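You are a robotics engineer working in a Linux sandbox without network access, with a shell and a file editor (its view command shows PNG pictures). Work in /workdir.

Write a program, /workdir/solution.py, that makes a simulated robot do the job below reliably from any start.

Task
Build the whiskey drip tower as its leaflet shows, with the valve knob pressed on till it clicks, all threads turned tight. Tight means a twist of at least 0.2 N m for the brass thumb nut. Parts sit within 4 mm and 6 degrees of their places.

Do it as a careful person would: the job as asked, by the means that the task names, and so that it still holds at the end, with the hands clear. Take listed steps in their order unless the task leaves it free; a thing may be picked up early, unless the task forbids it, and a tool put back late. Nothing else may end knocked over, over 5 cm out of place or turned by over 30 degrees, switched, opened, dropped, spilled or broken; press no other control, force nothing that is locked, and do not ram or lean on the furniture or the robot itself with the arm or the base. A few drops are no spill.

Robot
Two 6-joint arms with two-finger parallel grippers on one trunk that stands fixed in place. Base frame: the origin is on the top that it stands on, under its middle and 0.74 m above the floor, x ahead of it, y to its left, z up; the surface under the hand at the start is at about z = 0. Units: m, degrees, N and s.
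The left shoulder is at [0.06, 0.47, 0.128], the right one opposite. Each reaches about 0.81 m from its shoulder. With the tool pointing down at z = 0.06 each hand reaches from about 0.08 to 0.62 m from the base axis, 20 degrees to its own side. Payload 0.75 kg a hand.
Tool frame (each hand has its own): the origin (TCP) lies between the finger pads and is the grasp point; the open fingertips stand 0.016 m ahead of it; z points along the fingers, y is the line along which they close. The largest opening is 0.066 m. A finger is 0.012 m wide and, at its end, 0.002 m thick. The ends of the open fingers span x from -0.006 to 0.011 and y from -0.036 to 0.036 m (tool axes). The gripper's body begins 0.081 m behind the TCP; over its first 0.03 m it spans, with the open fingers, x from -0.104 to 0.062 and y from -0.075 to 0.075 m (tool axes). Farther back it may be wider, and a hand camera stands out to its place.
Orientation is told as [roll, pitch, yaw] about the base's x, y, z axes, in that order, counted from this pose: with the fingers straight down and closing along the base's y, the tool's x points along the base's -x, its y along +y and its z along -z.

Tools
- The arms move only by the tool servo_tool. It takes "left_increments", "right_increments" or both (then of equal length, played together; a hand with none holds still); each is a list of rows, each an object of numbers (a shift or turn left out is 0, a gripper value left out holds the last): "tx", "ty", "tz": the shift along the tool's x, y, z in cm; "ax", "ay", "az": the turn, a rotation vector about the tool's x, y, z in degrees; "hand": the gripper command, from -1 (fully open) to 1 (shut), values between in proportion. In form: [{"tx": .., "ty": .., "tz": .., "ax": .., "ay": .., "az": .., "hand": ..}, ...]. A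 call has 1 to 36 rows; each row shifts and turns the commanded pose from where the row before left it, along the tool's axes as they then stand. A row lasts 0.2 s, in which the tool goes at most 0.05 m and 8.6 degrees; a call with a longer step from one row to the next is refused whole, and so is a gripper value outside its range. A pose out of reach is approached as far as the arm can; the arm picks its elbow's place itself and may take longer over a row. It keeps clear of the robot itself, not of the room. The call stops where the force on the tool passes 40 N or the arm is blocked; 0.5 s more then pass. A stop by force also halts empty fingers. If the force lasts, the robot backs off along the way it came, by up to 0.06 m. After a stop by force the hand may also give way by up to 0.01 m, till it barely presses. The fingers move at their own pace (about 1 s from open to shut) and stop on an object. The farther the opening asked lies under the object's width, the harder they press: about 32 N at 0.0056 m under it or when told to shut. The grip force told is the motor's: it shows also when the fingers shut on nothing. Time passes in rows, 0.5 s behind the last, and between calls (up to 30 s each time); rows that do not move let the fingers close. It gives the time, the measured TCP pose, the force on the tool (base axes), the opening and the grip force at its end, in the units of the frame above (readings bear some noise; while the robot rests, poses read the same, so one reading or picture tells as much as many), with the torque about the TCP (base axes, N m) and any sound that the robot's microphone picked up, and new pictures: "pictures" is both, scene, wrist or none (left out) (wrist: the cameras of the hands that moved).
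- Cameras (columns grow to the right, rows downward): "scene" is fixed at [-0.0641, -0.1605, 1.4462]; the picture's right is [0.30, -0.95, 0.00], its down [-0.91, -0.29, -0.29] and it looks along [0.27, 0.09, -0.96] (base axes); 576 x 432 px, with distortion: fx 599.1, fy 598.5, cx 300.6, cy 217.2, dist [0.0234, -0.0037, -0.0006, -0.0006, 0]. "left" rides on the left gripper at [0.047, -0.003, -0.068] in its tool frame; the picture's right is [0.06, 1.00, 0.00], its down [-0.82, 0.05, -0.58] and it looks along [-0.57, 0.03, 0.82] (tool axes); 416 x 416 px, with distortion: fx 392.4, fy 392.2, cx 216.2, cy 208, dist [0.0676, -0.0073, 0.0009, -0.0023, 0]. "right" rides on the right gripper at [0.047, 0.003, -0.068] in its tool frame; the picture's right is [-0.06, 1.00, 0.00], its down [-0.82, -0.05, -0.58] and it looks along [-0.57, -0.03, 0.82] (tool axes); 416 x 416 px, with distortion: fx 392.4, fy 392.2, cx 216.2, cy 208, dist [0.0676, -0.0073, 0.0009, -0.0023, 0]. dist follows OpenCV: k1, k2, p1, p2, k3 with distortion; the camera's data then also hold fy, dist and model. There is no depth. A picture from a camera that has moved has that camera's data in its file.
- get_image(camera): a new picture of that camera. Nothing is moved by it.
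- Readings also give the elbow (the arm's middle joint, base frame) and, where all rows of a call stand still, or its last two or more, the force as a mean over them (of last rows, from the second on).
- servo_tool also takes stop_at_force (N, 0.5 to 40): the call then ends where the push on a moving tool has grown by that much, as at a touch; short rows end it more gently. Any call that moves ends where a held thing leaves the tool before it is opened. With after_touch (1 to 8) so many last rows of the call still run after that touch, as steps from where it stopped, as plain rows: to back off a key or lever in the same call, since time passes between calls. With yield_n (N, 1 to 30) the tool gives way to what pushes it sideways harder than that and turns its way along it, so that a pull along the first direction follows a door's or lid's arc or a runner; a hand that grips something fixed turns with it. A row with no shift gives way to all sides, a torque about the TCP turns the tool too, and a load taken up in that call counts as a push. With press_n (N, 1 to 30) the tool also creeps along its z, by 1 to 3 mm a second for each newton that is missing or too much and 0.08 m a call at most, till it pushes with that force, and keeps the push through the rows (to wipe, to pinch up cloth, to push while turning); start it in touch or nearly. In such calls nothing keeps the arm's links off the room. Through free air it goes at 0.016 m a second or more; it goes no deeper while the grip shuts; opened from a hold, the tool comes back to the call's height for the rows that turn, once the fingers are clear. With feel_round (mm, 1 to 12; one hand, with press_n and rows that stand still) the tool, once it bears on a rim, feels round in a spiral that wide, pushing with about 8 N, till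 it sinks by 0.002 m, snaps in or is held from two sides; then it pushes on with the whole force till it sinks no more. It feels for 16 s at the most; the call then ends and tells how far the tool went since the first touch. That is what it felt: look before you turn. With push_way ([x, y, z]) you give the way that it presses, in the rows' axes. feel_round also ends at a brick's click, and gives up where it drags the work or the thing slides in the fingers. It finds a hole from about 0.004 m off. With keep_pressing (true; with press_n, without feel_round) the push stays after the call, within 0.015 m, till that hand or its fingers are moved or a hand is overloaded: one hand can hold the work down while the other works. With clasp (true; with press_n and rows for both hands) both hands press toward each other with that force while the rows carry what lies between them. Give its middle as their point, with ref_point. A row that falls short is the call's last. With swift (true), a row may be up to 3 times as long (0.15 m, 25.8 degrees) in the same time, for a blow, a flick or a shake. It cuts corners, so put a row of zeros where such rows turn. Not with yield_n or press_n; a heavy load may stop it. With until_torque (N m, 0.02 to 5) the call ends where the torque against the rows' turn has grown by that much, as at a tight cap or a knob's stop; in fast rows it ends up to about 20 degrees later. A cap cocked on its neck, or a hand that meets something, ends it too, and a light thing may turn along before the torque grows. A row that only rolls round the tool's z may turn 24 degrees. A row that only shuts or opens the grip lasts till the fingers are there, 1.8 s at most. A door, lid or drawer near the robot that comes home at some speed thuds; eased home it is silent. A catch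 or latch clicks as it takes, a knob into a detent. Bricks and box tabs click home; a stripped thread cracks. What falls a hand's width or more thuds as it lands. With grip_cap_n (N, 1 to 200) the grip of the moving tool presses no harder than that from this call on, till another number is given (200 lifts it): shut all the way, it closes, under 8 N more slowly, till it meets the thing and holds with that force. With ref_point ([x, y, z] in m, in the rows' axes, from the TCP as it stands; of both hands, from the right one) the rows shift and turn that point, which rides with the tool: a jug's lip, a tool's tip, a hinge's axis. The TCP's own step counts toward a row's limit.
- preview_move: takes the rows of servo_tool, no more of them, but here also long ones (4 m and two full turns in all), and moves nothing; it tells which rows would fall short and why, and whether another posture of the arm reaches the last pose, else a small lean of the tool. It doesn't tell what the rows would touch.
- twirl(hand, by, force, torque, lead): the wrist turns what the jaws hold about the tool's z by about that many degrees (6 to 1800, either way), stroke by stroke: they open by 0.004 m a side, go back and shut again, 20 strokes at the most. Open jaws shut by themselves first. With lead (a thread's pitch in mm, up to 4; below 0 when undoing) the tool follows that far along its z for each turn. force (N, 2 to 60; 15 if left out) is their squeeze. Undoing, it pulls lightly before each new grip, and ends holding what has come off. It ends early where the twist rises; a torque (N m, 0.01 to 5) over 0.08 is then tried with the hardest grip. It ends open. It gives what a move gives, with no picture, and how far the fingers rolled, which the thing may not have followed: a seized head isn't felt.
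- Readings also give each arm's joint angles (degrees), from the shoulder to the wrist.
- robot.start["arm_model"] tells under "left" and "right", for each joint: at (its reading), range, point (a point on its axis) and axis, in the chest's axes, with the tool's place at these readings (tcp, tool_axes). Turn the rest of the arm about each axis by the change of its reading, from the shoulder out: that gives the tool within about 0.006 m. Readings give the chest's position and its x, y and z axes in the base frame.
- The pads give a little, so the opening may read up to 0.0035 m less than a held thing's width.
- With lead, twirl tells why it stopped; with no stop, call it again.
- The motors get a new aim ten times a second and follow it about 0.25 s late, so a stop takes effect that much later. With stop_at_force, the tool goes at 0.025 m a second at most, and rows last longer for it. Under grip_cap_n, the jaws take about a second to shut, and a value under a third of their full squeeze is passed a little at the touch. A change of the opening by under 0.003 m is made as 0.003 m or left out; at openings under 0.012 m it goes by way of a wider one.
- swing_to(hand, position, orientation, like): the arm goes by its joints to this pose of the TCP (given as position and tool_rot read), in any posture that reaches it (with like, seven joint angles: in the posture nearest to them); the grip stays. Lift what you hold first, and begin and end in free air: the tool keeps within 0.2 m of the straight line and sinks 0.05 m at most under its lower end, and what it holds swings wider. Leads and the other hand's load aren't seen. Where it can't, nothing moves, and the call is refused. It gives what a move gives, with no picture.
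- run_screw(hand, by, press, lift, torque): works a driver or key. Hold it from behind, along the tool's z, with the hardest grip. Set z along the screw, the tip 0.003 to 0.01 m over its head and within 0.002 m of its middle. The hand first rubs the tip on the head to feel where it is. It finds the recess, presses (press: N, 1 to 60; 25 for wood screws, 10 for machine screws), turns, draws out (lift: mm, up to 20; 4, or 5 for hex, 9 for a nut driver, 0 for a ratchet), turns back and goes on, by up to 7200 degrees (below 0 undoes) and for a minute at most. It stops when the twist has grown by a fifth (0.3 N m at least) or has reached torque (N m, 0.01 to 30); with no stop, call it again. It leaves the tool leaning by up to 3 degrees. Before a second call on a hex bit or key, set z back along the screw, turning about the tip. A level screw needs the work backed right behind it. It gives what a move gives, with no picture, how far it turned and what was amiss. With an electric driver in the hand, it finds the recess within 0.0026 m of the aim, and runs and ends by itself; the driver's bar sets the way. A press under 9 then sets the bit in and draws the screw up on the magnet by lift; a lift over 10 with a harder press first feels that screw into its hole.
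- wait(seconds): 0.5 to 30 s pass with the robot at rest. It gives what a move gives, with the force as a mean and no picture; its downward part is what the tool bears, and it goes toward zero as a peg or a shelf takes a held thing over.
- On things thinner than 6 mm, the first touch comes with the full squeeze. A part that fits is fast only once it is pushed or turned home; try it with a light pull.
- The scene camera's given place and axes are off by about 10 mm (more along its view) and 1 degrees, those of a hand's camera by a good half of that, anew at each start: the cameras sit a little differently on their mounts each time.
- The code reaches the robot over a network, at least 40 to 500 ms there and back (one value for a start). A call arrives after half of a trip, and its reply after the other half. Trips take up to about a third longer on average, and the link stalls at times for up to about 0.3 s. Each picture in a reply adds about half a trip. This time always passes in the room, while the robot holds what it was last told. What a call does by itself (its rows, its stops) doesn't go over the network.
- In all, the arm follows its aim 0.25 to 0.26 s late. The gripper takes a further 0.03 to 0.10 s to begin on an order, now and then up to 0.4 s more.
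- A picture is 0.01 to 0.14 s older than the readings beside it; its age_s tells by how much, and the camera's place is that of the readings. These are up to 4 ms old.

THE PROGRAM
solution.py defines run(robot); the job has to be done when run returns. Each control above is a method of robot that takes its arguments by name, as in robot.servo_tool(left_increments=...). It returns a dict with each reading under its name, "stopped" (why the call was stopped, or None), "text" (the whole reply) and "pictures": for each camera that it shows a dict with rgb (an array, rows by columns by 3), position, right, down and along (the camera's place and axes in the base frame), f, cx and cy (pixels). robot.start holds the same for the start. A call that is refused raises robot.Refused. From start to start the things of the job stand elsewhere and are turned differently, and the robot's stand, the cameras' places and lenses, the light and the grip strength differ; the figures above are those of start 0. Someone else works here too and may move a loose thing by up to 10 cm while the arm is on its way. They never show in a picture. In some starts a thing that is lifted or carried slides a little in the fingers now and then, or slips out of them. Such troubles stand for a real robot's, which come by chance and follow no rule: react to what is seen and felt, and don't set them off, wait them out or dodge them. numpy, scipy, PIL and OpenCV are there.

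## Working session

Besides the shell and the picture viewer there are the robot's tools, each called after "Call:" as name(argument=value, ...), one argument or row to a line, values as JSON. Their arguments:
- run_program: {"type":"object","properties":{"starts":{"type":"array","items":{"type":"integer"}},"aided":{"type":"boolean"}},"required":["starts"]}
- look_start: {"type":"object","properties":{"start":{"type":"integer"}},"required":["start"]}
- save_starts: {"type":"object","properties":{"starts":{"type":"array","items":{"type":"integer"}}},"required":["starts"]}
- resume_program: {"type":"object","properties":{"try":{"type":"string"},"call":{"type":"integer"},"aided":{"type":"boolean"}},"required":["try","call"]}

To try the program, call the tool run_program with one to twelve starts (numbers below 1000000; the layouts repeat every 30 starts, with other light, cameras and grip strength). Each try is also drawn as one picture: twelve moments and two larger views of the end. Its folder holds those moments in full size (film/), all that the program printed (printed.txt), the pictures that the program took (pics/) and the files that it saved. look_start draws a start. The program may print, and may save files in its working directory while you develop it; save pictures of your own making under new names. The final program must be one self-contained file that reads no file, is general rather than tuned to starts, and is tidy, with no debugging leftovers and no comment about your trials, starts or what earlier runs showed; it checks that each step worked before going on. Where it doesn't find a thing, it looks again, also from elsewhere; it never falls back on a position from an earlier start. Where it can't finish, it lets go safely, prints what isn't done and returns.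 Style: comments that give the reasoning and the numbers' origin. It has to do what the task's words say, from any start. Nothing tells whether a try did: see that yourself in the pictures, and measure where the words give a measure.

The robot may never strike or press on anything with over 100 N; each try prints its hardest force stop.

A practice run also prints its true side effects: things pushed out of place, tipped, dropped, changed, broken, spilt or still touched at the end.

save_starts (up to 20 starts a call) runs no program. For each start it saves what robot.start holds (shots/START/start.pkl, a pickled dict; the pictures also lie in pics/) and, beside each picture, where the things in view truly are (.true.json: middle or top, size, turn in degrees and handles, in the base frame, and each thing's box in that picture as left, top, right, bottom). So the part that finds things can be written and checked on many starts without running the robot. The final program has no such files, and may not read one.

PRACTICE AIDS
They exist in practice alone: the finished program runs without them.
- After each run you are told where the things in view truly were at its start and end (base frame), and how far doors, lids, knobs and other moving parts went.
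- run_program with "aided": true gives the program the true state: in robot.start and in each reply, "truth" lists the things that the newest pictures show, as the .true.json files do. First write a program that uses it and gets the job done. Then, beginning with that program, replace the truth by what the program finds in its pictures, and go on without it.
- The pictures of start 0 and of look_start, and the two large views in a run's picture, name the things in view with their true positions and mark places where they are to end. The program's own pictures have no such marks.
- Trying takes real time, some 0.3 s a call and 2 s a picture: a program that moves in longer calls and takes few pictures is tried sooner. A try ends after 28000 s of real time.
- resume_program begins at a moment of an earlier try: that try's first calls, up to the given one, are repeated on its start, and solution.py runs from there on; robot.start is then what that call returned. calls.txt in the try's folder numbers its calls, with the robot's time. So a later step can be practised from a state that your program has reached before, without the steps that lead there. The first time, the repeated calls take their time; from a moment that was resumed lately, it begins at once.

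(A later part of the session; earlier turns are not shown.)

```bash
cd /workdir; cat src/a_base.py src/b_arm.py
```

```text
import collections
import contextlib
import copy
import functools
import itertools
import math
import re

import cv2
import numpy as np
from scipy import linalg, ndimage, optimize
from scipy.sparse import csgraph
from scipy.spatial.transform import Rotation

MM = 0.001
DEG = math.pi / 180
UP = np.array([0.0, 0.0, 1.0])


class Trouble(Exception):
    """A step went wrong; the caller may look again and have another go."""


class NoWay(Trouble):
    """No free way or grasp was found."""


class Stopped(Trouble):
    """The robot ended a move early: by force, by torque, or because the load left the hand."""


# ---------------------------------------------------------------- geometry

def turn(axis, angle):
    """Rotation matrices about coordinate axis 0, 1 or 2, for one angle or an array of them."""
    angle = np.asarray(angle, float)
    i, j = (axis + 1) % 3, (axis + 2) % 3
    matrix = np.zeros(angle.shape + (3, 3))
    matrix[..., axis, axis] = 1
    matrix[..., i, i] = matrix[..., j, j] = np.cos(angle)
    matrix[..., j, i] = np.sin(angle)
    matrix[..., i, j] = -np.sin(angle)
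    return matrix


def frame(position=(0, 0, 0), rotation=np.eye(3)):
    """4 x 4 poses from positions and rotation matrices (both may be stacks)."""
    position, rotation = np.asarray(position, float), np.asarray(rotation, float)
    pose = np.zeros(np.broadcast_shapes(position.shape[:-1], rotation.shape[:-2]) + (4, 4))
    pose[..., :3, :3] = rotation
    pose[..., :3, 3] = position
    pose[..., 3, 3] = 1
    return pose


def turn_pose(yaw):
    return frame(rotation=turn(2, yaw))


def inverse(pose):
    rotation = np.swapaxes(pose[..., :3, :3], -1, -2)
    return frame(-(rotation @ pose[..., :3, 3:])[..., 0], rotation)


def nudge(six):
    """The pose made of a shift (first three numbers) and a rotation vector."""
    return frame(six[:3], cv2.Rodrigues(np.array(six[3:6], float))[0])


def rotation_vector(rotation):
    return Rotation.from_matrix(rotation).as_rotvec()


def carry(pose, points):
    """Points given in a pose's own axes, in the axes that the pose is given in."""
    return np.asarray(points, float) @ np.swapaxes(pose[..., :3, :3], -1, -2) + (
        pose[..., None, :3, 3] if pose.ndim > 2 else pose[:3, 3])


def raised(pose, height):
    return frame((0, 0, height)) @ pose


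def length(vectors):
    return np.linalg.norm(vectors, axis=-1)


def unit(vectors):
    return vectors / np.maximum(length(vectors), 1e-12)[..., None]


def wrap(angle):
    return (angle + math.pi) % (2 * math.pi) - math.pi


def tilt_of(pose):
    return math.acos(np.clip(pose[2, 2], -1, 1))


def yaw_of(pose):
    return math.atan2(pose[1, 0], pose[0, 0])


def leaning(heading, lean):
    """Tool axes with the fingers closing level and leaning from straight down toward `heading`.

    A positive lean has the hand's camera on top, a negative one has it underneath.
    """
    return turn(2, heading) @ turn(1, math.pi - np.asarray(lean)) @ turn(2, math.pi)


def upright_to(axis):
    """The rotation that tips z onto `axis` by the shortest way."""
    axis = unit(np.asarray(axis, float))
    hinge = np.array([-axis[1], axis[0], 0.0])
    hinge = unit(hinge) if length(hinge) > 1e-9 else np.array([1.0, 0.0, 0.0])
    return cv2.Rodrigues(hinge * math.acos(np.clip(axis[2], -1, 1)))[0]


def between(start, end, step, swing):
    """Poses on the straight way from `start` to `end` (both included), at most `step` and `swing` apart."""
    shift, spin = end[:3, 3] - start[:3, 3], rotation_vector(start[:3, :3].T @ end[:3, :3])
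    share = np.linspace(0, 1, 2 + int(max(length(shift) / step, length(spin) / swing)))[:, None]
    return frame(start[:3, 3] + share * shift, start[:3, :3] @ Rotation.from_rotvec(share * spin).as_matrix())


# ---------------------------------------------------------------- the arms

# Link lengths and joint ranges are those of robot.start["arm_model"], unwound to all joints at zero.
UPPER_ARM = np.array([0.05955, 0.0, 0.3])
FOREARM, HAND = 0.3, 0.1997
FULL_REACH = 0.601      # from shoulder to wrist, with the elbow at the end of the range below
# The ranges keep some degrees off the stops, off the stretched elbow (11 degrees) and off the
# straight wrist, where the robot's own solver could jump to another posture.
JOINT_LOW = np.array([-170, -95, 26, -165, 14, -171]) * DEG
JOINT_HIGH = np.array([170, 66, 172, 165, 122, 171]) * DEG
RUN_UP = np.array([0.6, 1.6, 1.4, 0.9, 1.0, 0.8]) * DEG     # enough to take each joint out of its sticking
STIFFNESS = np.array([290, 290, 310, 90, 115, 25])  # N m per radian: torque read over how far a joint trails
OPEN = 0.066


def deadband(joints):
    """How far each joint's command has to lead before friction lets it follow.

    Measured by coming to the same posture from both sides. The shoulder's grows with the arm's weight on it.
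    """
    elbow_reach = (turn(1, joints[1]) @ UPPER_ARM)[0]
    return np.array([0.14, np.clip(0.52 + 1.75 * elbow_reach, 0.25, 0.92), 0.36, 0.15, 0.2, 0.13]) * DEG


class Arm:
    """One arm: its true kinematics (found by calibration) and its moves in joint space."""

    def __init__(self, link, name):
        self.link, self.name = link, name
        self.side = 1.0 if name == "right" else -1.0
        self.shoulder = np.array([0.06, -0.47 * self.side, 0.128])
        self.offset = np.zeros(6)       # true joint angles less the read ones
        self.base = np.eye(4)           # small error in the place of the whole arm
        self.told_mount = inverse(self.read_pose()) @ told_camera(link.reading["pictures"][name])
        self.mount = self.told_mount    # the camera's true place in the tool's axes
        self.aim = self.joints          # the joints' command, leaving aside what holds up the arm's weight
        # The last pose arrived at, the way each joint came to it, and the trim of the aim that it took.
        self.goal, self.sense, self.trim = self.tool, np.zeros(6), np.zeros(6)
        self.opening = OPEN             # the room that the fingers take up
        self.load = None                # the part in the hand
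        self.hold = np.eye(4)           # its pose in the tool's axes
        self.grasp = None               # and how it was taken

    def chain(self, joints):
        """Elbow, wrist and tool pose of the ideal arm."""
        q = np.moveaxis(np.asarray(joints, float), -1, 0)
        axes = turn(2, self.side * q[0]) @ turn(1, q[1])
        elbow = self.shoulder + axes @ UPPER_ARM
        axes = axes @ turn(1, q[2])
        wrist = elbow + FOREARM * axes[..., 2]
        axes = axes @ turn(2, self.side * q[3]) @ turn(1, q[4]) @ turn(2, self.side * q[5])
        return elbow, wrist, frame(wrist + HAND * axes[..., 2], axes)

    def unchain(self, pose):
        """Joints of the ideal arm for a tool pose, elbow up; NaN where it is out of reach."""
        reach = pose[..., :3, 3] - HAND * pose[..., :3, 2] - self.shoulder
        upper, crook = length(UPPER_ARM), math.atan2(UPPER_ARM[0], UPPER_ARM[2])
        cosine = ((reach ** 2).sum(-1) - upper ** 2 - FOREARM ** 2) / (2 * upper * FOREARM)
        bend = np.arccos(np.where(abs(cosine) <= 1, cosine, np.nan))
        waist = np.arctan2(reach[..., 1], reach[..., 0])
        lift = (np.arctan2(length(reach[..., :2]), reach[..., 2]) - crook
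                - np.arctan2(FOREARM * np.sin(bend), upper + FOREARM * np.cos(bend)))
        rest = np.swapaxes(turn(2, waist) @ turn(1, lift + bend + crook), -1, -2) @ pose[..., :3, :3]
        return np.stack([self.side * waist, lift, bend + crook,
                         self.side * np.arctan2(rest[..., 1, 2], rest[..., 0, 2]),
                         np.arccos(np.clip(rest[..., 2, 2], -1, 1)),
                         self.side * np.arctan2(rest[..., 2, 1], -rest[..., 2, 0])], -1)

    def tool_at(self, joints):
        return self.base @ self.chain(joints + self.offset)[2]

    def joints_for(self, pose):
        return self.unchain(inverse(self.base) @ pose) - self.offset

    @staticmethod
    def in_range(joints, slack=0.0):
        """Whether postures keep to the ranges, with the block on the gripper off the forearm and the wrist off
        the waist's axis, where the waist's angle would be left to chance."""
        _, lift, elbow, _, bend, roll = np.moveaxis(joints, -1, 0)
        outward = turn(1, lift)[..., 0, :] @ UPPER_ARM + FOREARM * np.sin(lift + elbow)
        return (((joints > JOINT_LOW - slack) & (joints < JOINT_HIGH + slack)).all(-1) & (outward > 0.08 - 0.3 * slack)
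                & (bend < 102 * DEG + np.maximum(abs(roll) - 35 * DEG, 0) / 2 + slack))

    def read_pose(self):
        reading = self.link.reading
        angles = Rotation.from_euler("xyz", reading[self.name + "_tool_rot"], degrees=True)
        return frame(reading[self.name + "_position"], angles.as_matrix() @ np.diag([-1.0, 1.0, -1.0]))

    def finer_joints(self, pose):
        """The pose is told more finely than the joint angles, so take them from it where that agrees."""
        told = np.delete(self.link.reading[self.name + "_joint angles"], 2) * DEG
        joints = self.unchain(pose)
        return joints if (abs(joints - told) < 0.5 * DEG).all() else told

    @property
    def joints(self):
        return self.finer_joints(self.read_pose())

    @property
    def tool(self):
        return self.tool_at(self.joints)

    @property
    def width(self):
        return self.link.reading[self.name + "_grip_width"]

    @property
    def holding(self):
        """Whether the fingers stand as they should on the load; the pads give by up to 3.5 mm."""
        return self.load is not None and -4.5 * MM < self.width - self.grasp.width < 2 * MM

    @property
    def force(self):
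        return np.array(self.link.reading[self.name + "_wrist_force"])

    def twist_about(self, point):
        """The torque on the tool about the upright line through a point, friction included."""
        moment = self.link.reading[self.name + "_moment"]
        return (moment + np.cross(self.tool[:3, 3] - point, self.force))[2]

    def play(self, aims, **options):
        """Commands joint aims, one a row, counted on from the last aim."""
        poses, rows = self.chain(np.vstack([self.aim, aims]))[2], []
        for start, end in zip(poses, poses[1:]):
            # A row may go 0.05 m and turn 8.6 degrees.
            pieces = between(start, end, 0.048, 8.4 * DEG)
            for step in inverse(pieces[:-1]) @ pieces[1:]:
                values = np.r_[step[:3, 3] * 100, rotation_vector(step[:3, :3]) / DEG]
                rows.append(dict(zip(("tx", "ty", "tz", "ax", "ay", "az"), map(float, values))))
        for first in range(0, len(rows), 36):
            reading = self.link.call("servo_tool", **{self.name + "_increments": rows[first:first + 36]}, **options)
            if reading["stopped"]:
                self.stay()
                raise Stopped("the %s arm was stopped: %s" % (self.name, reading["stopped"]))
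        self.aim = np.array(aims[-1])
        track(self) #D

    @staticmethod
    def led(path, here, sense):
        """Aims for waypoints, with each joint led by its deadband in the sense (-1 to 1) that it last moved in."""
        aims = []
        for joints in path:
            moving = abs(joints - here) > 0.03 * DEG
            sense = np.where(moving, np.sign(joints - here), sense)
            here = np.where(moving, joints, here)
            aims.append(joints + sense * deadband(joints))
        return np.array(aims)

    def follow(self, path, **options):
        """Goes through joint waypoints. Any lag beyond the deadband is put down to sag and made up for."""
        here = self.joints
        sense = np.clip((self.aim - here) / deadband(here), -1, 1)
        self.aim = here + sense * deadband(here)
        self.play(self.led(path, here, sense), **options)

    def paced(self, corners, step=0.03, swing=6 * DEG):
        """Waypoints along a polyline in joint space, eased in and out so that the arm does not overshoot."""
        corners = np.vstack([self.joints, corners])
        fine = np.vstack([np.linspace(a, b, 2 + int(abs(b - a).max() / DEG))[1:]
                          for a, b in zip(corners, corners[1:])])
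        fine = np.vstack([corners[0], fine])
        poses = self.chain(fine)[2]
        steps = inverse(poses[:-1]) @ poses[1:]
        effort = np.maximum(length(steps[:, :3, 3]) / step, length(rotation_vector(steps[:, :3, :3])) / swing)
        effort = np.r_[0, np.cumsum(np.maximum(effort, abs(np.diff(fine, axis=0)).max(1) / (12 * DEG)) + 1e-9)]
        speeds = np.ones(math.ceil(effort[-1] + 0.9) + (effort[-1] > 1))
        speeds[0] = 0.6
        speeds[-1] = 0.3
        if len(speeds) > 2:
            speeds[-2] = 0.7
        marks = np.cumsum(speeds) / speeds.sum() * effort[-1]
        return np.stack([np.interp(marks, effort, column) for column in fine.T], -1)

    def straight(self, goal):
        """Joint waypoints that keep the tool on the straight way to a pose."""
        return self.joints_for(between(self.tool, goal, 0.01, 3 * DEG)[1:])

    def glide(self, goal, step=0.02, **options):
        """Moves the tool straight to a pose."""
        path = self.straight(goal)
        if not self.in_range(path, 3.5 * DEG).all() or abs(np.diff(np.vstack([self.joints, path]), axis=0)).max() > 1:
            raise NoWay("the %s arm cannot follow a straight way" % self.name)
        self.follow(self.paced(path, step), **options)

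    def miss(self, goal):
        """How far the underside of the load, or else the TCP, is from where it would be with the tool at a pose."""
        point = self.hold[:3, 3] if self.load else np.zeros(3)
        return carry(goal, point) - carry(self.tool, point)

    def arrive(self, goal, way, tolerance=0.7 * MM):
        """Brings the tool to rest at a pose, ready to go on along `way`.

        Friction stops a joint short by an amount that is hard to foresee but, to half a millimetre, the same
        after the same run-up. So the run-up is repeated, with the aim trimmed by the mean of what was missed.
        """
        end, start = self.joints_for(np.array([goal, frame(-0.014 * way) @ goal]))
        if not self.in_range(np.array([start, end]), 3 * DEG).all() or abs(end - self.joints).max() > 40 * DEG:
            raise NoWay("the %s arm cannot get there" % self.name)
        sense = np.where(end > start, 1, -1)
        first = start - sense * np.maximum(RUN_UP - abs(end - start), 0)
        trim = lead = sense * deadband(end)
        ramp = np.vstack([first - 2 * lead, np.linspace(first, end, 7)])
        self.follow(self.paced([first], 0.02))
        for gain in (0.8, 0.55, 0.4, 0.3):
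            self.play(ramp + trim)
            miss = self.miss(goal)
            say('      arrive', miss / MM) #D
            trim = trim + (0.9 if length(miss) > 2.5 * MM else gain) * (end - self.joints)
            if length(miss - way * (miss @ way)) < tolerance and abs(miss @ way) < 3 * tolerance:
                break
        # After a run-up each joint trails its command by just the deadband, which ties the aim to the joints again.
        self.trim = (end + trim - self.aim) / 2 + self.joints - end
        self.aim, self.goal, self.sense = self.joints + lead, goal, sense

    def edge_down(self, goal):
        """Like `arrive`, for a load that is on a rod and cannot be swung about: the run-up is straight up and down."""
        top = raised(goal, 9 * MM)
        for _ in range(4):
            self.go_through(np.vstack([between(self.goal, top, 6 * MM, DEG), between(top, goal, 2 * MM, DEG)[1:]]))
            miss = self.miss(goal)
            say('      edge', miss / MM, 'F', self.force) #D
            if length(miss * (1, 1, 0.3)) < 0.55 * MM:
                break
            self.trim = self.better_trim()

    def go_through(self, poses, trims=None, **options):
        """Goes on from the last arrival, which is about the first of the poses, with its trim or with one for each row."""
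        path = self.joints_for(poses)
        if not self.in_range(path, 4 * DEG).all():
            raise NoWay("the %s arm cannot go on" % self.name)
        aims = self.led(path[1:], path[0], self.sense)
        trims = [self.trim] if trims is None else trims
        self.play(aims + trims, **options)
        self.goal, self.sense, self.trim = poses[-1], np.sign(aims[-1] - path[-1]), trims[-1]

    def go_on(self, goal, step=0.008, **options):
        self.go_through(between(self.goal, goal, step, 5 * DEG), **options)
        say('      go_on', self.miss(goal) / MM, 'F', self.force) #D

    def better_trim(self):
        """The trim that would make up for about half of what the last move has missed its goal by."""
        return self.trim + 0.6 * (self.joints_for(self.goal) - self.joints)

    def stay(self):
        """Takes the tool's present pose as the last arrival, after the robot has moved it by its own feeling."""
        self.aim, self.goal = self.joints, self.tool
        self.trim = -self.sense * deadband(self.aim)

    def press(self, way, force, rows=4, **options):
        """Lets the robot creep along `way` until it pushes with a force."""
        before = self.tool #D
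        reading = self.link.call("servo_tool", **{self.name + "_increments": [{"tz": 0.0}] * rows}, press_n=force,
                                 push_way=[float(part) for part in way @ self.tool[:3, :3]], **options)
        say('      press', (self.tool[:3, 3] - before[:3, 3]) / MM, 'F', self.force) #D
        self.stay()
        return reading

    def bear_down(self, force, point):
        """Pushes straight down at a point that rides with the tool.

        The arm is far stiffer along the hand than across it, so aiming lower would push sideways as much as down.
        Instead each joint is wound up like a spring, by the torque that the force asks of it.
        """
        here = self.joints
        moved = carry(self.tool_at(here + 1e-4 * np.eye(6)) @ inverse(self.tool), [point])[:, 0]
        wind = -force * (moved[:, 2] - point[2]) / 1e-4 / STIFFNESS
        self.play(np.linspace(self.aim, here + wind + np.clip(3 * wind, -deadband(here), deadband(here)), 6)[1:])

    def grip(self, opening, **options):
        """Sets the fingers to an opening; 0 shuts them on whatever lies between."""
        hand = float(np.clip(1 - 2 * opening / OPEN, -1, 1))
        self.link.call("servo_tool", **{self.name + "_increments": [{"hand": hand}]}, **options)
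        self.opening = self.width

    def look(self):
        picture = self.link.robot.get_image(camera=self.name)["pictures"][self.name]
        joints = self.finer_joints(told_camera(picture) @ inverse(self.told_mount))
        return View(picture, self, joints)


class Link:
    """The robot and its latest readings."""

    def __init__(self, robot):
        self.robot, self.reading = robot, robot.start
        self.clicked = False    # whether a click has been heard since this was last cleared

    def call(self, control, **arguments):
        try:
            self.reading = getattr(self.robot, control)(**arguments)
        except self.robot.Refused as refusal:
            raise Trouble("%s was refused: %s" % (control, refusal))
        note(self.reading) #D
        self.clicked |= bool(re.search("heard.*(snap|click)", self.reading["text"]))
        return self.reading
```

```bash
cd /workdir; cat src/c_view.py src/d_cal.py src/f_room.py
```

```text
# ---------------------------------------------------------------- pictures

def told_camera(picture):
    axes = np.array([picture["right"], picture["down"], picture["along"]], float).T
    left, _, right = np.linalg.svd(axes)
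    return frame(picture["position"], left @ right)


# The corners of a finger (tool axes; y counts from its pad).
FINGER_CORNERS = np.array([(side * x, y, z) for side in (-1, 1) for x, y, z in (
    (6, 0, 17), (6, 3, 17), (12, 0, 0), (12, 9, 0), (17, 3, -20), (17, 19, -20), (24, 6, -45), (24, 27, -45))]) * MM


EDGE_FLOOR = 0.05   # change of log colour over a pixel; grain and wood texture stay about at this
MAP_RIM = 40        # empty pixels around an edge map, so that a shifted outline never runs off it


class View:
    """A picture of a hand's camera with the lens's distortion taken out, and where it was taken."""

    def __init__(self, picture, arm, joints):
        self.focal = np.array([picture["f"], picture.get("fy", picture["f"])])
        self.centre = np.array([picture["cx"], picture["cy"]])
        lens = np.array([[self.focal[0], 0, self.centre[0]], [0, self.focal[1], self.centre[1]], [0, 0, 1]])
        self.size = np.array(picture["rgb"].shape[1::-1])
        maps = cv2.initUndistortRectifyMap(lens, np.array(picture.get("dist", np.zeros(5)), float), None,
                                           lens, tuple(self.size), cv2.CV_32FC1)
        self.rgb = cv2.remap(np.asarray(picture["rgb"], np.uint8), *maps, cv2.INTER_CUBIC,
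                             borderMode=cv2.BORDER_REPLICATE)
        self.arm, self.joints, self.opening = arm, joints, arm.width
        self.place()

    def place(self):
        self.tool = self.arm.tool_at(self.joints)
        self.pose = self.tool @ self.arm.mount

    @property
    def eye(self):
        return self.pose[:3, 3]

    def project(self, points):
        local = (np.asarray(points, float) - self.eye) @ self.pose[:3, :3]
        return local[..., :2] / np.maximum(local[..., 2:], 1e-3) * self.focal + self.centre

    def bearings(self, pixels):
        """Directions through pixels, in the camera's axes."""
        flat = (np.asarray(pixels, float) - self.centre) / self.focal
        return np.concatenate([flat, np.ones(flat.shape[:-1] + (1,))], -1)

    def on_level(self, pixels, height):
        rays = self.bearings(pixels) @ self.pose[:3, :3].T
        return self.eye + rays * (height - self.eye[2]) / np.minimum(rays[..., 2:], -1e-3)

    def soft(self):
        """Log colours, in which an edge is as strong in shade as in light."""
        return cv2.GaussianBlur(np.log(self.rgb.astype(np.float32) + 20), (0, 0), 0.7)

    def wood(self):
        """The colour of the table, which fills the redder part of any picture."""
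        colours = self.soft[::6, ::6].reshape(-1, 3)
        redness = colours[:, 0] - colours[:, 2]
        return np.median(colours[redness > np.percentile(redness, 90) - 0.2], 0)

    def unhidden(self):
        """Where the hand's own fingers are not in the picture."""
        mask = np.ones(self.size[::-1], np.uint8)
        mask[:4] = mask[-4:] = mask[:, :4] = mask[:, -4:] = 0
        for side in (1, -1):
            corners = (FINGER_CORNERS + (0, self.opening / 2, 0)) * (1, side, 1)
            pixels = self.project(carry(self.pose @ inverse(self.arm.mount), corners))
            outline = cv2.convexHull(np.round(np.clip(pixels, -4000, 4000)).astype(np.int32))
            cv2.polylines(cv2.fillConvexPoly(mask, outline, 0), [outline], True, 0, 15)
        return mask > 0

    def edge_maps(self):
        """Half-size maps, one for each of eight directions, of how well a line that way lies on an edge.

        Edges across the direction count against it, so that speckle and print come out near nothing.
        """
        slopes = np.stack([cv2.Sobel(self.soft, cv2.CV_32F, i, 1 - i, scale=1 / 8) for i in (1, 0)])
        dx, dy = np.take_along_axis(slopes, np.square(slopes).sum(0).argmax(-1)[None, ..., None], -1)[..., 0]
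        thin = cv2.Canny((dx * 1e4).astype(np.int16), (dy * 1e4).astype(np.int16), 100, 100, L2gradient=True) > 0
        size = np.hypot(dx, dy)
        strength = np.clip(size / (0.6 * EDGE_FLOOR) - 0.4, 0, 1) * (thin & self.unhidden) / (size ** 2 + 1e-9)
        cosine, sine = (cv2.GaussianBlur(5 * strength * part, (0, 0), 2)[::2, ::2]
                        for part in (dy * dy - dx * dx, -2 * dx * dy))
        angle = np.arange(8)[:, None, None] * math.pi / 4
        maps = np.clip(cosine * np.cos(angle) + sine * np.sin(angle), -0.5, 1)
        return np.pad((100 * maps).astype(np.int8), ((0, 0), (MAP_RIM, MAP_RIM), (MAP_RIM, MAP_RIM)))

    def prepared(self):
        """Works out what copies of this view can share."""
        return self if self.soft.size and self.unhidden.size else None

    def clear_at(self, pixels):
        column, row = np.moveaxis(np.clip(np.round(pixels), 0, self.size - 1).astype(int), -1, 0)
        return self.unhidden[row, column]

    def shows(self, points):
        """Which points are in the picture. The camera lies between the pads, so they hide nothing else that does."""
        pixels = self.project(points)
        framed = ((pixels > 4) & (pixels < self.size - 5)).all(-1) & ((points - self.eye) @ self.pose[:3, 2] > 0.03)
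        gripped = abs((points - self.tool[:3, 3]) @ self.tool[:3, 1]) < self.opening / 2 + 1.5 * MM
        return framed & (self.clear_at(pixels) | gripped)

    def from_above(self, centre, height, half, pitch):
        """The level plane at `height` as seen from straight above: columns along x, rows along y."""
        line = np.arange(-half, half, pitch)
        x, y = np.meshgrid(centre[0] + line, centre[1] + line)
        pixels = self.project(np.stack([x, y, np.full_like(x, height)], -1))
        return sample(self.rgb, pixels, cv2.INTER_CUBIC), self.clear_at(pixels)


def sample(image, pixels, how=cv2.INTER_LINEAR):
    return cv2.remap(image, np.asarray(pixels, np.float32), None, how, borderMode=cv2.BORDER_REPLICATE)


# ---------------------------------------------------------------- calibration on the granite

SLAB_TOP = 0.018
SPECKLE_PITCH = 0.7 * MM    # about one pixel of a view from above the rods


def granite_in(view, centre, half, pitch=1.5 * MM):
    """Where a view shows busy texture that is paler than the wood: only the slab has that over a hand's width."""
    top, seen = view.from_above(centre, SLAB_TOP, half, pitch)
    top = np.log(top.astype(np.float32) + 20)
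    grey = top.mean(-1)
    busy = cv2.GaussianBlur(abs(grey - cv2.GaussianBlur(grey, (0, 0), 2)), (0, 0), 2)
    blueness = np.diff(view.soft[::8, ::8, ::2])
    pale = cv2.GaussianBlur(top[..., 2] - top[..., 0], (0, 0), 3) > np.percentile(blueness, 15) + 0.25
    return (busy > 0.04) & pale & seen, seen


def speckles(view, centre, half=0.14):
    """SIFT features of the slab's plane around `centre`: bearings in the camera's axes, and descriptors."""
    top, seen = view.from_above(centre, SLAB_TOP, half, SPECKLE_PITCH)
    granite = cv2.resize(granite_in(view, centre, half)[0].astype(np.uint8), seen.shape[::-1])
    mask = cv2.erode(granite & seen, np.ones((5, 5), np.uint8))
    spots, descriptors = cv2.SIFT_create(contrastThreshold=0.03).detectAndCompute(
        cv2.cvtColor(top, cv2.COLOR_RGB2GRAY), mask)
    if len(spots) < 8:
        return np.zeros((0, 3)), np.zeros((0, 128), np.float32)
    places = np.array([spot.pt for spot in spots]) * SPECKLE_PITCH - half + centre[:2]
    return view.bearings(view.project(np.c_[places, np.full(len(places), SLAB_TOP)])), descriptors


def on_slab(poses, bearings):
    rays = (poses[..., :3, :3] @ bearings[..., None])[..., 0]
    return poses[..., :2, 3] + rays[..., :2] * (SLAB_TOP - poses[..., 2, 3:]) / rays[..., 2:]


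def pair_up(first, second):
    """Index pairs of descriptors that match clearly better than any other (Lowe's ratio)."""
    if min(len(first), len(second)) < 8:
        return np.zeros((0, 2), int)
    found = cv2.BFMatcher().knnMatch(first, second, k=2)
    return np.array([(a.queryIdx, a.trainIdx) for a, b in found if a.distance < 0.78 * b.distance],
                    int).reshape(-1, 2)


def calibrate(views, centre):
    """Finds each arm's joint offsets and camera mount from views of the level, speckled slab.

    The same speckle has to fall on the same spot of the slab from every view. Returns the views that
    took part, and the disagreement that is left, in metres.
    """
    features = [speckles(view, centre) for view in views]
    pairs, bearings = [], []
    for i, j in itertools.combinations(range(len(views)), 2):
        found = pair_up(features[i][1], features[j][1])
        if len(found) < 20:
            continue
        a, b = features[i][0][found[:, 0]], features[j][0][found[:, 1]]
        _, agree = cv2.findHomography(on_slab(views[i].pose, a) / MM, on_slab(views[j].pose, b) / MM,
                                      cv2.RANSAC, 0.7)
        agree = np.flatnonzero(agree) if agree is not None else []
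        if len(agree) >= 20:
            # Speckles come sorted along x, so this spreads a few over what both views show.
            chosen = agree[np.linspace(0, len(agree) - 1, 9).astype(int)]
            pairs += [(i, j)] * len(chosen)
            bearings.append(np.stack([a[chosen], b[chosen]], 1))
    if not pairs:
        raise Trouble("the views of the foot have nothing in common")
    pairs, bearings = np.array(pairs), np.concatenate(bearings)
    arms = sorted({view.arm for view in views}, key=lambda arm: arm.name)
    owner = np.array([arms.index(view.arm) for view in views])
    joints = np.array([view.joints for view in views])
    # Expected sizes: joint offsets, the mount's and the arm base's shift and turn, and a reading's own error.
    per_arm = np.r_[np.array([0.8, 0.6, 0.6, 3, 3, 3]) * DEG, [8 * MM] * 3, [0.6 * DEG] * 3,
                    6 * MM, 6 * MM, 2 * MM, [0.25 * DEG] * 3]
    sizes = np.r_[np.tile(per_arm, len(arms)), np.full(joints.size, 0.05 * DEG)]

    def cameras(scaled):
        values = scaled * sizes
        read = joints + values[18 * len(arms):].reshape(-1, 6)
        poses = np.zeros((len(views), 4, 4))
        for number, arm in enumerate(arms):
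            own = values[18 * number:18 * number + 18]
            arm.offset, arm.mount = own[:6], arm.told_mount @ nudge(own[6:12])
            arm.base = frame(arm.shoulder) @ nudge(own[12:]) @ frame(-arm.shoulder)
            poses[owner == number] = arm.tool_at(read[owner == number]) @ arm.mount
        return poses

    def gaps(scaled):
        spots = on_slab(cameras(scaled)[pairs], bearings)
        return (spots[:, 0] - spots[:, 1]).ravel()

    solution = optimize.least_squares(lambda x: np.r_[gaps(x) / (0.4 * MM), x], np.zeros(len(sizes)),
                                      loss="soft_l1", f_scale=2.0, max_nfev=30, ftol=1e-4).x
    left_over = np.median(abs(gaps(solution)))
    for view, pose in zip(views, cameras(solution)):
        view.place()
        view.pose = pose
    return [views[i] for i in np.unique(pairs)], left_over


# ---------------------------------------------------------------- keeping clear

def drum(pose, radius, bottom, top):
    """An obstacle: a cylinder along the z of `pose`."""
    return pose @ frame((0, 0, (bottom + top) / 2)), (radius, 0.0, (top - bottom) / 2)


def block(pose, low, high):
    """An obstacle: a box between two corners given in the axes of `pose`."""
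    low, high = np.array(low, float), np.array(high, float)
    return pose @ frame((low + high) / 2), tuple((high - low) / 2)


def distances(points, solids):
    """How far each point is outside the nearest of the solids."""
    points = points.astype(np.float32)
    nearest = np.full(points.shape[:-1], 1.0, np.float32)
    flat = points.reshape(-1, 3)
    low, high = flat.min(0) - 0.08, flat.max(0) + 0.08
    for pose, half in solids:
        extent = abs(pose[:3, :3]) @ (half[0], half[1] or half[0], half[2])
        if (pose[:3, 3] + extent < low).any() or (pose[:3, 3] - extent > high).any():
            continue
        x, y, z = abs(pose[:3, :3].T.astype(np.float32) @ (flat - pose[:3, 3].astype(np.float32)).T)
        over = [x - half[0], y - half[1]] if half[1] else [np.sqrt(x * x + y * y) - half[0]]
        over.append(z - half[2])
        outside = np.sqrt(sum(np.maximum(side, 0) ** 2 for side in over))
        np.minimum(nearest, (outside + np.minimum(np.maximum.reduce(over), 0)).reshape(nearest.shape), out=nearest)
    return nearest


# Balls (x, y, z, radius in mm, tool axes) that cover the gripper, as measured in pictures of it.
# A finger's y counts from its pad.
FINGER_BALLS = np.array([(side * x, y, z, radius) for side in (-1, 1) for x, y, z, radius in (
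    (3.5, 1.5, 15, 2), (5, 3, 9, 3), (7.5, 4.5, 1, 4.5), (8.5, 7, -9, 7), (9, 11, -21, 9),
    (12, 15, -35, 12), (13, 16, -49, 12), (7, 15, -64, 12))]) * MM
BODY_BALLS = np.array(
    [(x, y, -84, 13) for x in (-7, 7) for y in (-64, -46, -28, -10, 10, 28, 46, 64)]        # the rail
    + [(-27, 0, -90, 18), (25, 0, -86, 15), (50, 0, -76, 12), (50, 0, -88, 13)]             # plate, camera
    + [(x, y, z, 17) for x in (-101, -78) for y in (-11, 11) for z in (-106, -124)]         # the block opposite
    + [(-52, 0, -112, 20), (-15, 0, -115, 31), (0, 0, -150, 36), (0, 0, -195, 42)]) * MM    # motor and wrist
ARM_RADIUS = 0.04


def hand_balls(opening):
    one = FINGER_BALLS + (0, opening / 2, 0, 0)
    return np.vstack([one, one * (1, -1, 1, 1), BODY_BALLS])


def arm_balls(arm, joints, opening, load_balls=None):
    """Centres (poses x balls x 3) and radii of the balls that cover an arm and what it holds."""
    elbow, wrist, _ = arm.chain(joints + arm.offset)
    balls = hand_balls(opening) if load_balls is None else np.vstack([hand_balls(opening), load_balls])
    links = [elbow + share * (wrist - elbow) for share in np.linspace(0, 0.85, 6)]
    # The upper arm runs straight out and only then bends toward the elbow.
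    upper = (turn(2, arm.side * joints[:, 0]) @ turn(1, joints[:, 1]))[..., 2]
    links += [arm.shoulder + reach * upper for reach in (0.16, 0.23, 0.3)]
    centres = np.concatenate([carry(arm.tool_at(joints), balls[:, :3]), np.stack(links, 1)], 1)
    return centres, np.r_[balls[:, 3], [ARM_RADIUS] * 5, 0.035, 0.045, 0.05, 0.055]


def arm_solids(arm, joints):
    """An arm as an obstacle to the other one, and to its sight."""
    elbow, wrist, _ = arm.chain(joints + arm.offset)
    tool, pad = arm.tool_at(joints), arm.opening / 2
    fingers = [block(tool @ turn_pose(side), (-x, pad + inner, back), (x, pad + outer, front))
               for side in (0, math.pi) for x, inner, outer, back, front in
               np.array([(9, 0, 6, 4, 17), (14, 0, 14, -18, 4), (24, 3, 27, -72, -18)]) * MM]
    return fingers + [block(tool, (-0.03, -0.077, -0.097), (0.03, 0.077, -0.07)),
                      block(tool, (0, -0.012, -0.1), (0.064, 0.012, -0.066)),
                      block(tool, (-0.118, -0.028, -0.14), (0, 0.028, -0.09)), drum(tool, 0.045, -0.24, -0.09),
                      drum(frame(elbow, upright_to(wrist - elbow)), ARM_RADIUS, -0.04, FOREARM)]


class Room:
    """All that an arm must not touch, and ways around it."""

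    def __init__(self, arms):
        self.arms = arms
        self.parts = []
        here = np.eye(4)
        # The table, the walls that close in on it, the camera mast and the arms' own bases.
        self.fixed = [block(here, (-1, -1, -1), (2, 1, 0)), block(here, (0.69, -1, -1), (2, 1, 2)),
                      block(here, (-1, 0.62, -1), (2, 2, 2)), block(here, (-1, -2, -1), (2, -0.58, 2)),
                      drum(here, 0.055, 0, 0.03), drum(here, 0.035, 0, 2)]
        self.fixed += [drum(frame(arm.shoulder * (1, 1, 0)), radius, 0, top)
                       for arm in arms for radius, top in ((0.108, 0.02), (0.075, 0.16))]
        self.pegs = []      # what the decks lay on
        self.unseen = []    # stand-ins for things that have not been looked at yet
        self.bumps = []     # (arm, posture) where something unknown was met

    def known(self):
        """The parts, but for the trays, that stand where they are thought to."""
        return [part for part in self.parts
                if not part.astray and part.shape is not TRAY and all(part is not arm.load for arm in self.arms)]

    def solids(self, arm, without=()):
        solids = self.fixed + self.pegs
        for part in self.parts:
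            if part not in without and all(part is not each.load for each in self.arms):
                solids = solids + part.shape.solids(part.pose)
        for other in self.arms:
            if other is not arm:
                solids = solids + arm_solids(other, other.joints)
                if other.load and other.load not in without:
                    solids = solids + other.load.shape.solids(other.tool @ other.hold)
        return solids

    def ball_gaps(self, arm, joints, opening=None, load_balls=None, without=()):
        """How far each ball of an arm is from anything, for a stack of postures; -1 where a joint is out of range."""
        joints = np.asarray(joints, float)
        flat = joints.reshape(-1, 6)
        opening = arm.opening if opening is None else opening
        gaps = np.full((len(flat), len(arm_balls(arm, np.zeros((1, 6)), opening, load_balls)[1])), -1.0)
        usable = np.flatnonzero(arm.in_range(flat, 4 * DEG))
        solids = self.solids(arm, without) + self.unseen
        for first in range(0, len(usable), 400):
            some = usable[first:first + 400]
            centres, radii = arm_balls(arm, flat[some], opening, load_balls)
            gaps[some] = distances(centres, solids) - radii
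        return gaps.reshape(joints.shape[:-1] + gaps.shape[-1:])

    def gaps(self, arm, joints, **options):
        return self.ball_gaps(arm, joints, **options).min(-1)

    def crowding(self, arm, joints, opening, without=()):
        """A cost for working in each of a stack of postures: near 0 in the open, infinite where it cannot be done."""
        gaps = self.ball_gaps(arm, joints, opening, without=without)
        # The fingertips are placed to a millimetre or so; the rest of the hand and the arm are known less well.
        needed = np.full(gaps.shape[-1], 12 * MM)
        balls = hand_balls(opening)
        needed[:len(balls)] = 1 * MM + 0.025 * length(balls[:, ::2][:, :2] - (0, 0.016))
        ease = np.maximum(gaps / needed, -2)
        spare = np.minimum(joints - JOINT_LOW, JOINT_HIGH - joints)
        cost = np.exp(0.7 * (1 - ease)).max(-1) + 0.1 * np.exp(0.7 * (1 - ease)).sum(-1)
        cost = cost + np.exp(-np.maximum(spare, 0) / (7 * DEG)).sum(-1) + 12 * np.maximum(1 - ease.min(-1), 0)
        # A load that sits 2 degrees askew in the hand moves the wrist by about 8 mm, so that much reach is kept in hand.
        cost = cost + 2.5 * np.exp((length(arm.chain(joints)[1] - arm.shoulder) - FULL_REACH) / (8 * MM))
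        # The balls err on the large side, so a slight overlap is dear but not ruled out.
        return np.where((gaps > 0.5 * needed - 2 * MM).all(-1) & arm.in_range(joints), cost, np.inf)

    def route(self, arm, start, goal, margin):
        """Corners of a free way in joint space: the shortest through a handful of lifted postures."""
        load_balls = arm.load.shape.balls(arm.hold) if arm.load else None
        ends = arm.tool_at(np.array([start, goal]))
        end_gaps = np.maximum(self.gaps(arm, [start, goal], load_balls=load_balls), -0.012)

        def free(joints):
            # Next to its ends a way may pass as near to things as the ends themselves do; a narrow one, all along.
            away = length(arm.tool_at(joints)[:, None, :3, 3] - ends[:, :3, 3])
            needed = np.minimum(margin, (end_gaps - 1 * MM + min(12 * margin - 0.03, 0.15) * away).min(1))
            for bumped, posture in self.bumps:
                needed[(bumped is arm) & (abs(joints - posture)[:, :5].max(1) < 4 * DEG)] = np.inf
            return self.gaps(arm, joints, load_balls=load_balls) >= needed

        lifted = [raised(end @ frame((0, 0, -back)), up) for end in ends
                  for back in (0, 0.05, 0.11) for up in (0, 0.03, 0.06, 0.11, 0.18, 0.26) if back or up]
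        lifted += [frame(up * UP - back * unit(end[:3, 2] * (1, 1, 0))) @ end for end in ends
                   for back in (0.05, 0.11) for up in (0.01, 0.03, 0.06, 0.11)]
        nodes = arm.joints_for(np.array(lifted))
        chance = np.random.default_rng(0)
        blocked, passed = set(), set()
        nodes = np.vstack([start, goal, nodes[arm.in_range(nodes) & free(np.nan_to_num(nodes))]])
        for _ in range(4):
            tips = arm.tool_at(nodes)[:, :3, 3]
            # Going along low down counts for more, since things there may have been moved unseen.
            low = np.clip(1.2 - np.minimum(tips[:, None, 2], tips[:, 2]) / 0.15, 0, 1)
            cost = (length(tips[:, None] - tips) + 3 * low * length(tips[:, None, :2] - tips[:, :2])
                    + 0.15 * abs(nodes[:, None] - nodes).max(-1) + 0.03)
            for _ in range(120):
                for i, j in blocked:
                    cost[i, j] = cost[j, i] = 0
                _, before = csgraph.dijkstra(cost, indices=0, return_predecessors=True)
                if before[1] < 0:
                    break
                way = [1]
                while way[0]:
                    way.insert(0, before[way[0]])
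                for i, j in zip(way, way[1:]):
                    if (i, j) not in passed:
                        count = 3 + int(max(length(tips[i] - tips[j]) / max(0.7 * margin, 0.006),
                                            abs(nodes[i] - nodes[j]).max() / (2.5 * DEG)))
                        if not free(np.linspace(nodes[i], nodes[j], count)[1:-1]).all():
                            blocked.add((i, j))
                            break
                        passed.add((i, j))
                else:
                    return nodes[way[1:]]
            extra = start + chance.random((60, 1)) * (goal - start) + chance.normal(size=(60, 6)) * 0.45
            extra = extra[arm.in_range(extra)]
            nodes = np.vstack([nodes, extra[free(extra)][:14]])
        return None

    def travel(self, arm, goal, margins=(0.022, 0.011, 0.006, 0.003)):
        """Takes an arm through free air to a posture; a narrow way is taken slowly, with a stop at each corner."""
        for margin in margins:
            corners = self.route(arm, arm.joints, goal, margin)
            if corners is not None:
                break
        else:
            raise NoWay("no free way for the %s arm" % arm.name)
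        say('      travel', arm.name, len(corners), margin) if margin < 0.02 else 0 #D
        for leg in corners[:, None] if arm.load or margin < 0.02 else [corners]:
            path = np.vstack([arm.joints, arm.paced(leg, min(1.4 * margin + 0.005, 0.03))])
            try:
                arm.follow(path[1:])
            except Stopped as stop:
                if arm.load and not arm.holding:
                    raise
                reached = length(path - arm.joints).argmin()
                self.bumps.append((arm, path[min(reached + 1, len(path) - 1)]))
                arm.follow(arm.paced(path[reached::-1][:4], 0.015))
                raise NoWay(str(stop))

    def viewpoints(self, arm, target, ranges, elevations, margin=0.018, without=(), width=0.015):
        """Free postures whose camera has `target` in its middle and in plain sight; and their ways of looking."""
        heading, elevation, roll, distance = (grid.ravel() for grid in np.meshgrid(
            np.arange(0, 360, 20) * DEG, np.array(elevations) * DEG, np.arange(0, 360, 45) * DEG, ranges))
        axes = turn(2, heading) @ turn(1, math.pi / 2 + elevation) @ turn(2, roll)
        eyes = target - axes[..., 2] * distance[:, None]
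        joints = arm.joints_for(frame(eyes, axes) @ inverse(arm.mount))
        good = np.flatnonzero(arm.in_range(joints) & (abs(joints[:, 3]) < 100 * DEG))
        if len(good):
            share = np.linspace(0.1, 0.85, 14)[:, None, None]
            sight = distances(eyes[good] + share * (target - eyes[good]), self.solids(arm, without))
            good = good[(sight > width * share[..., 0]).all(0)]
        if len(good):
            good = good[self.gaps(arm, joints[good]) > margin]
        return joints[good], axes[good, :, 2]
```

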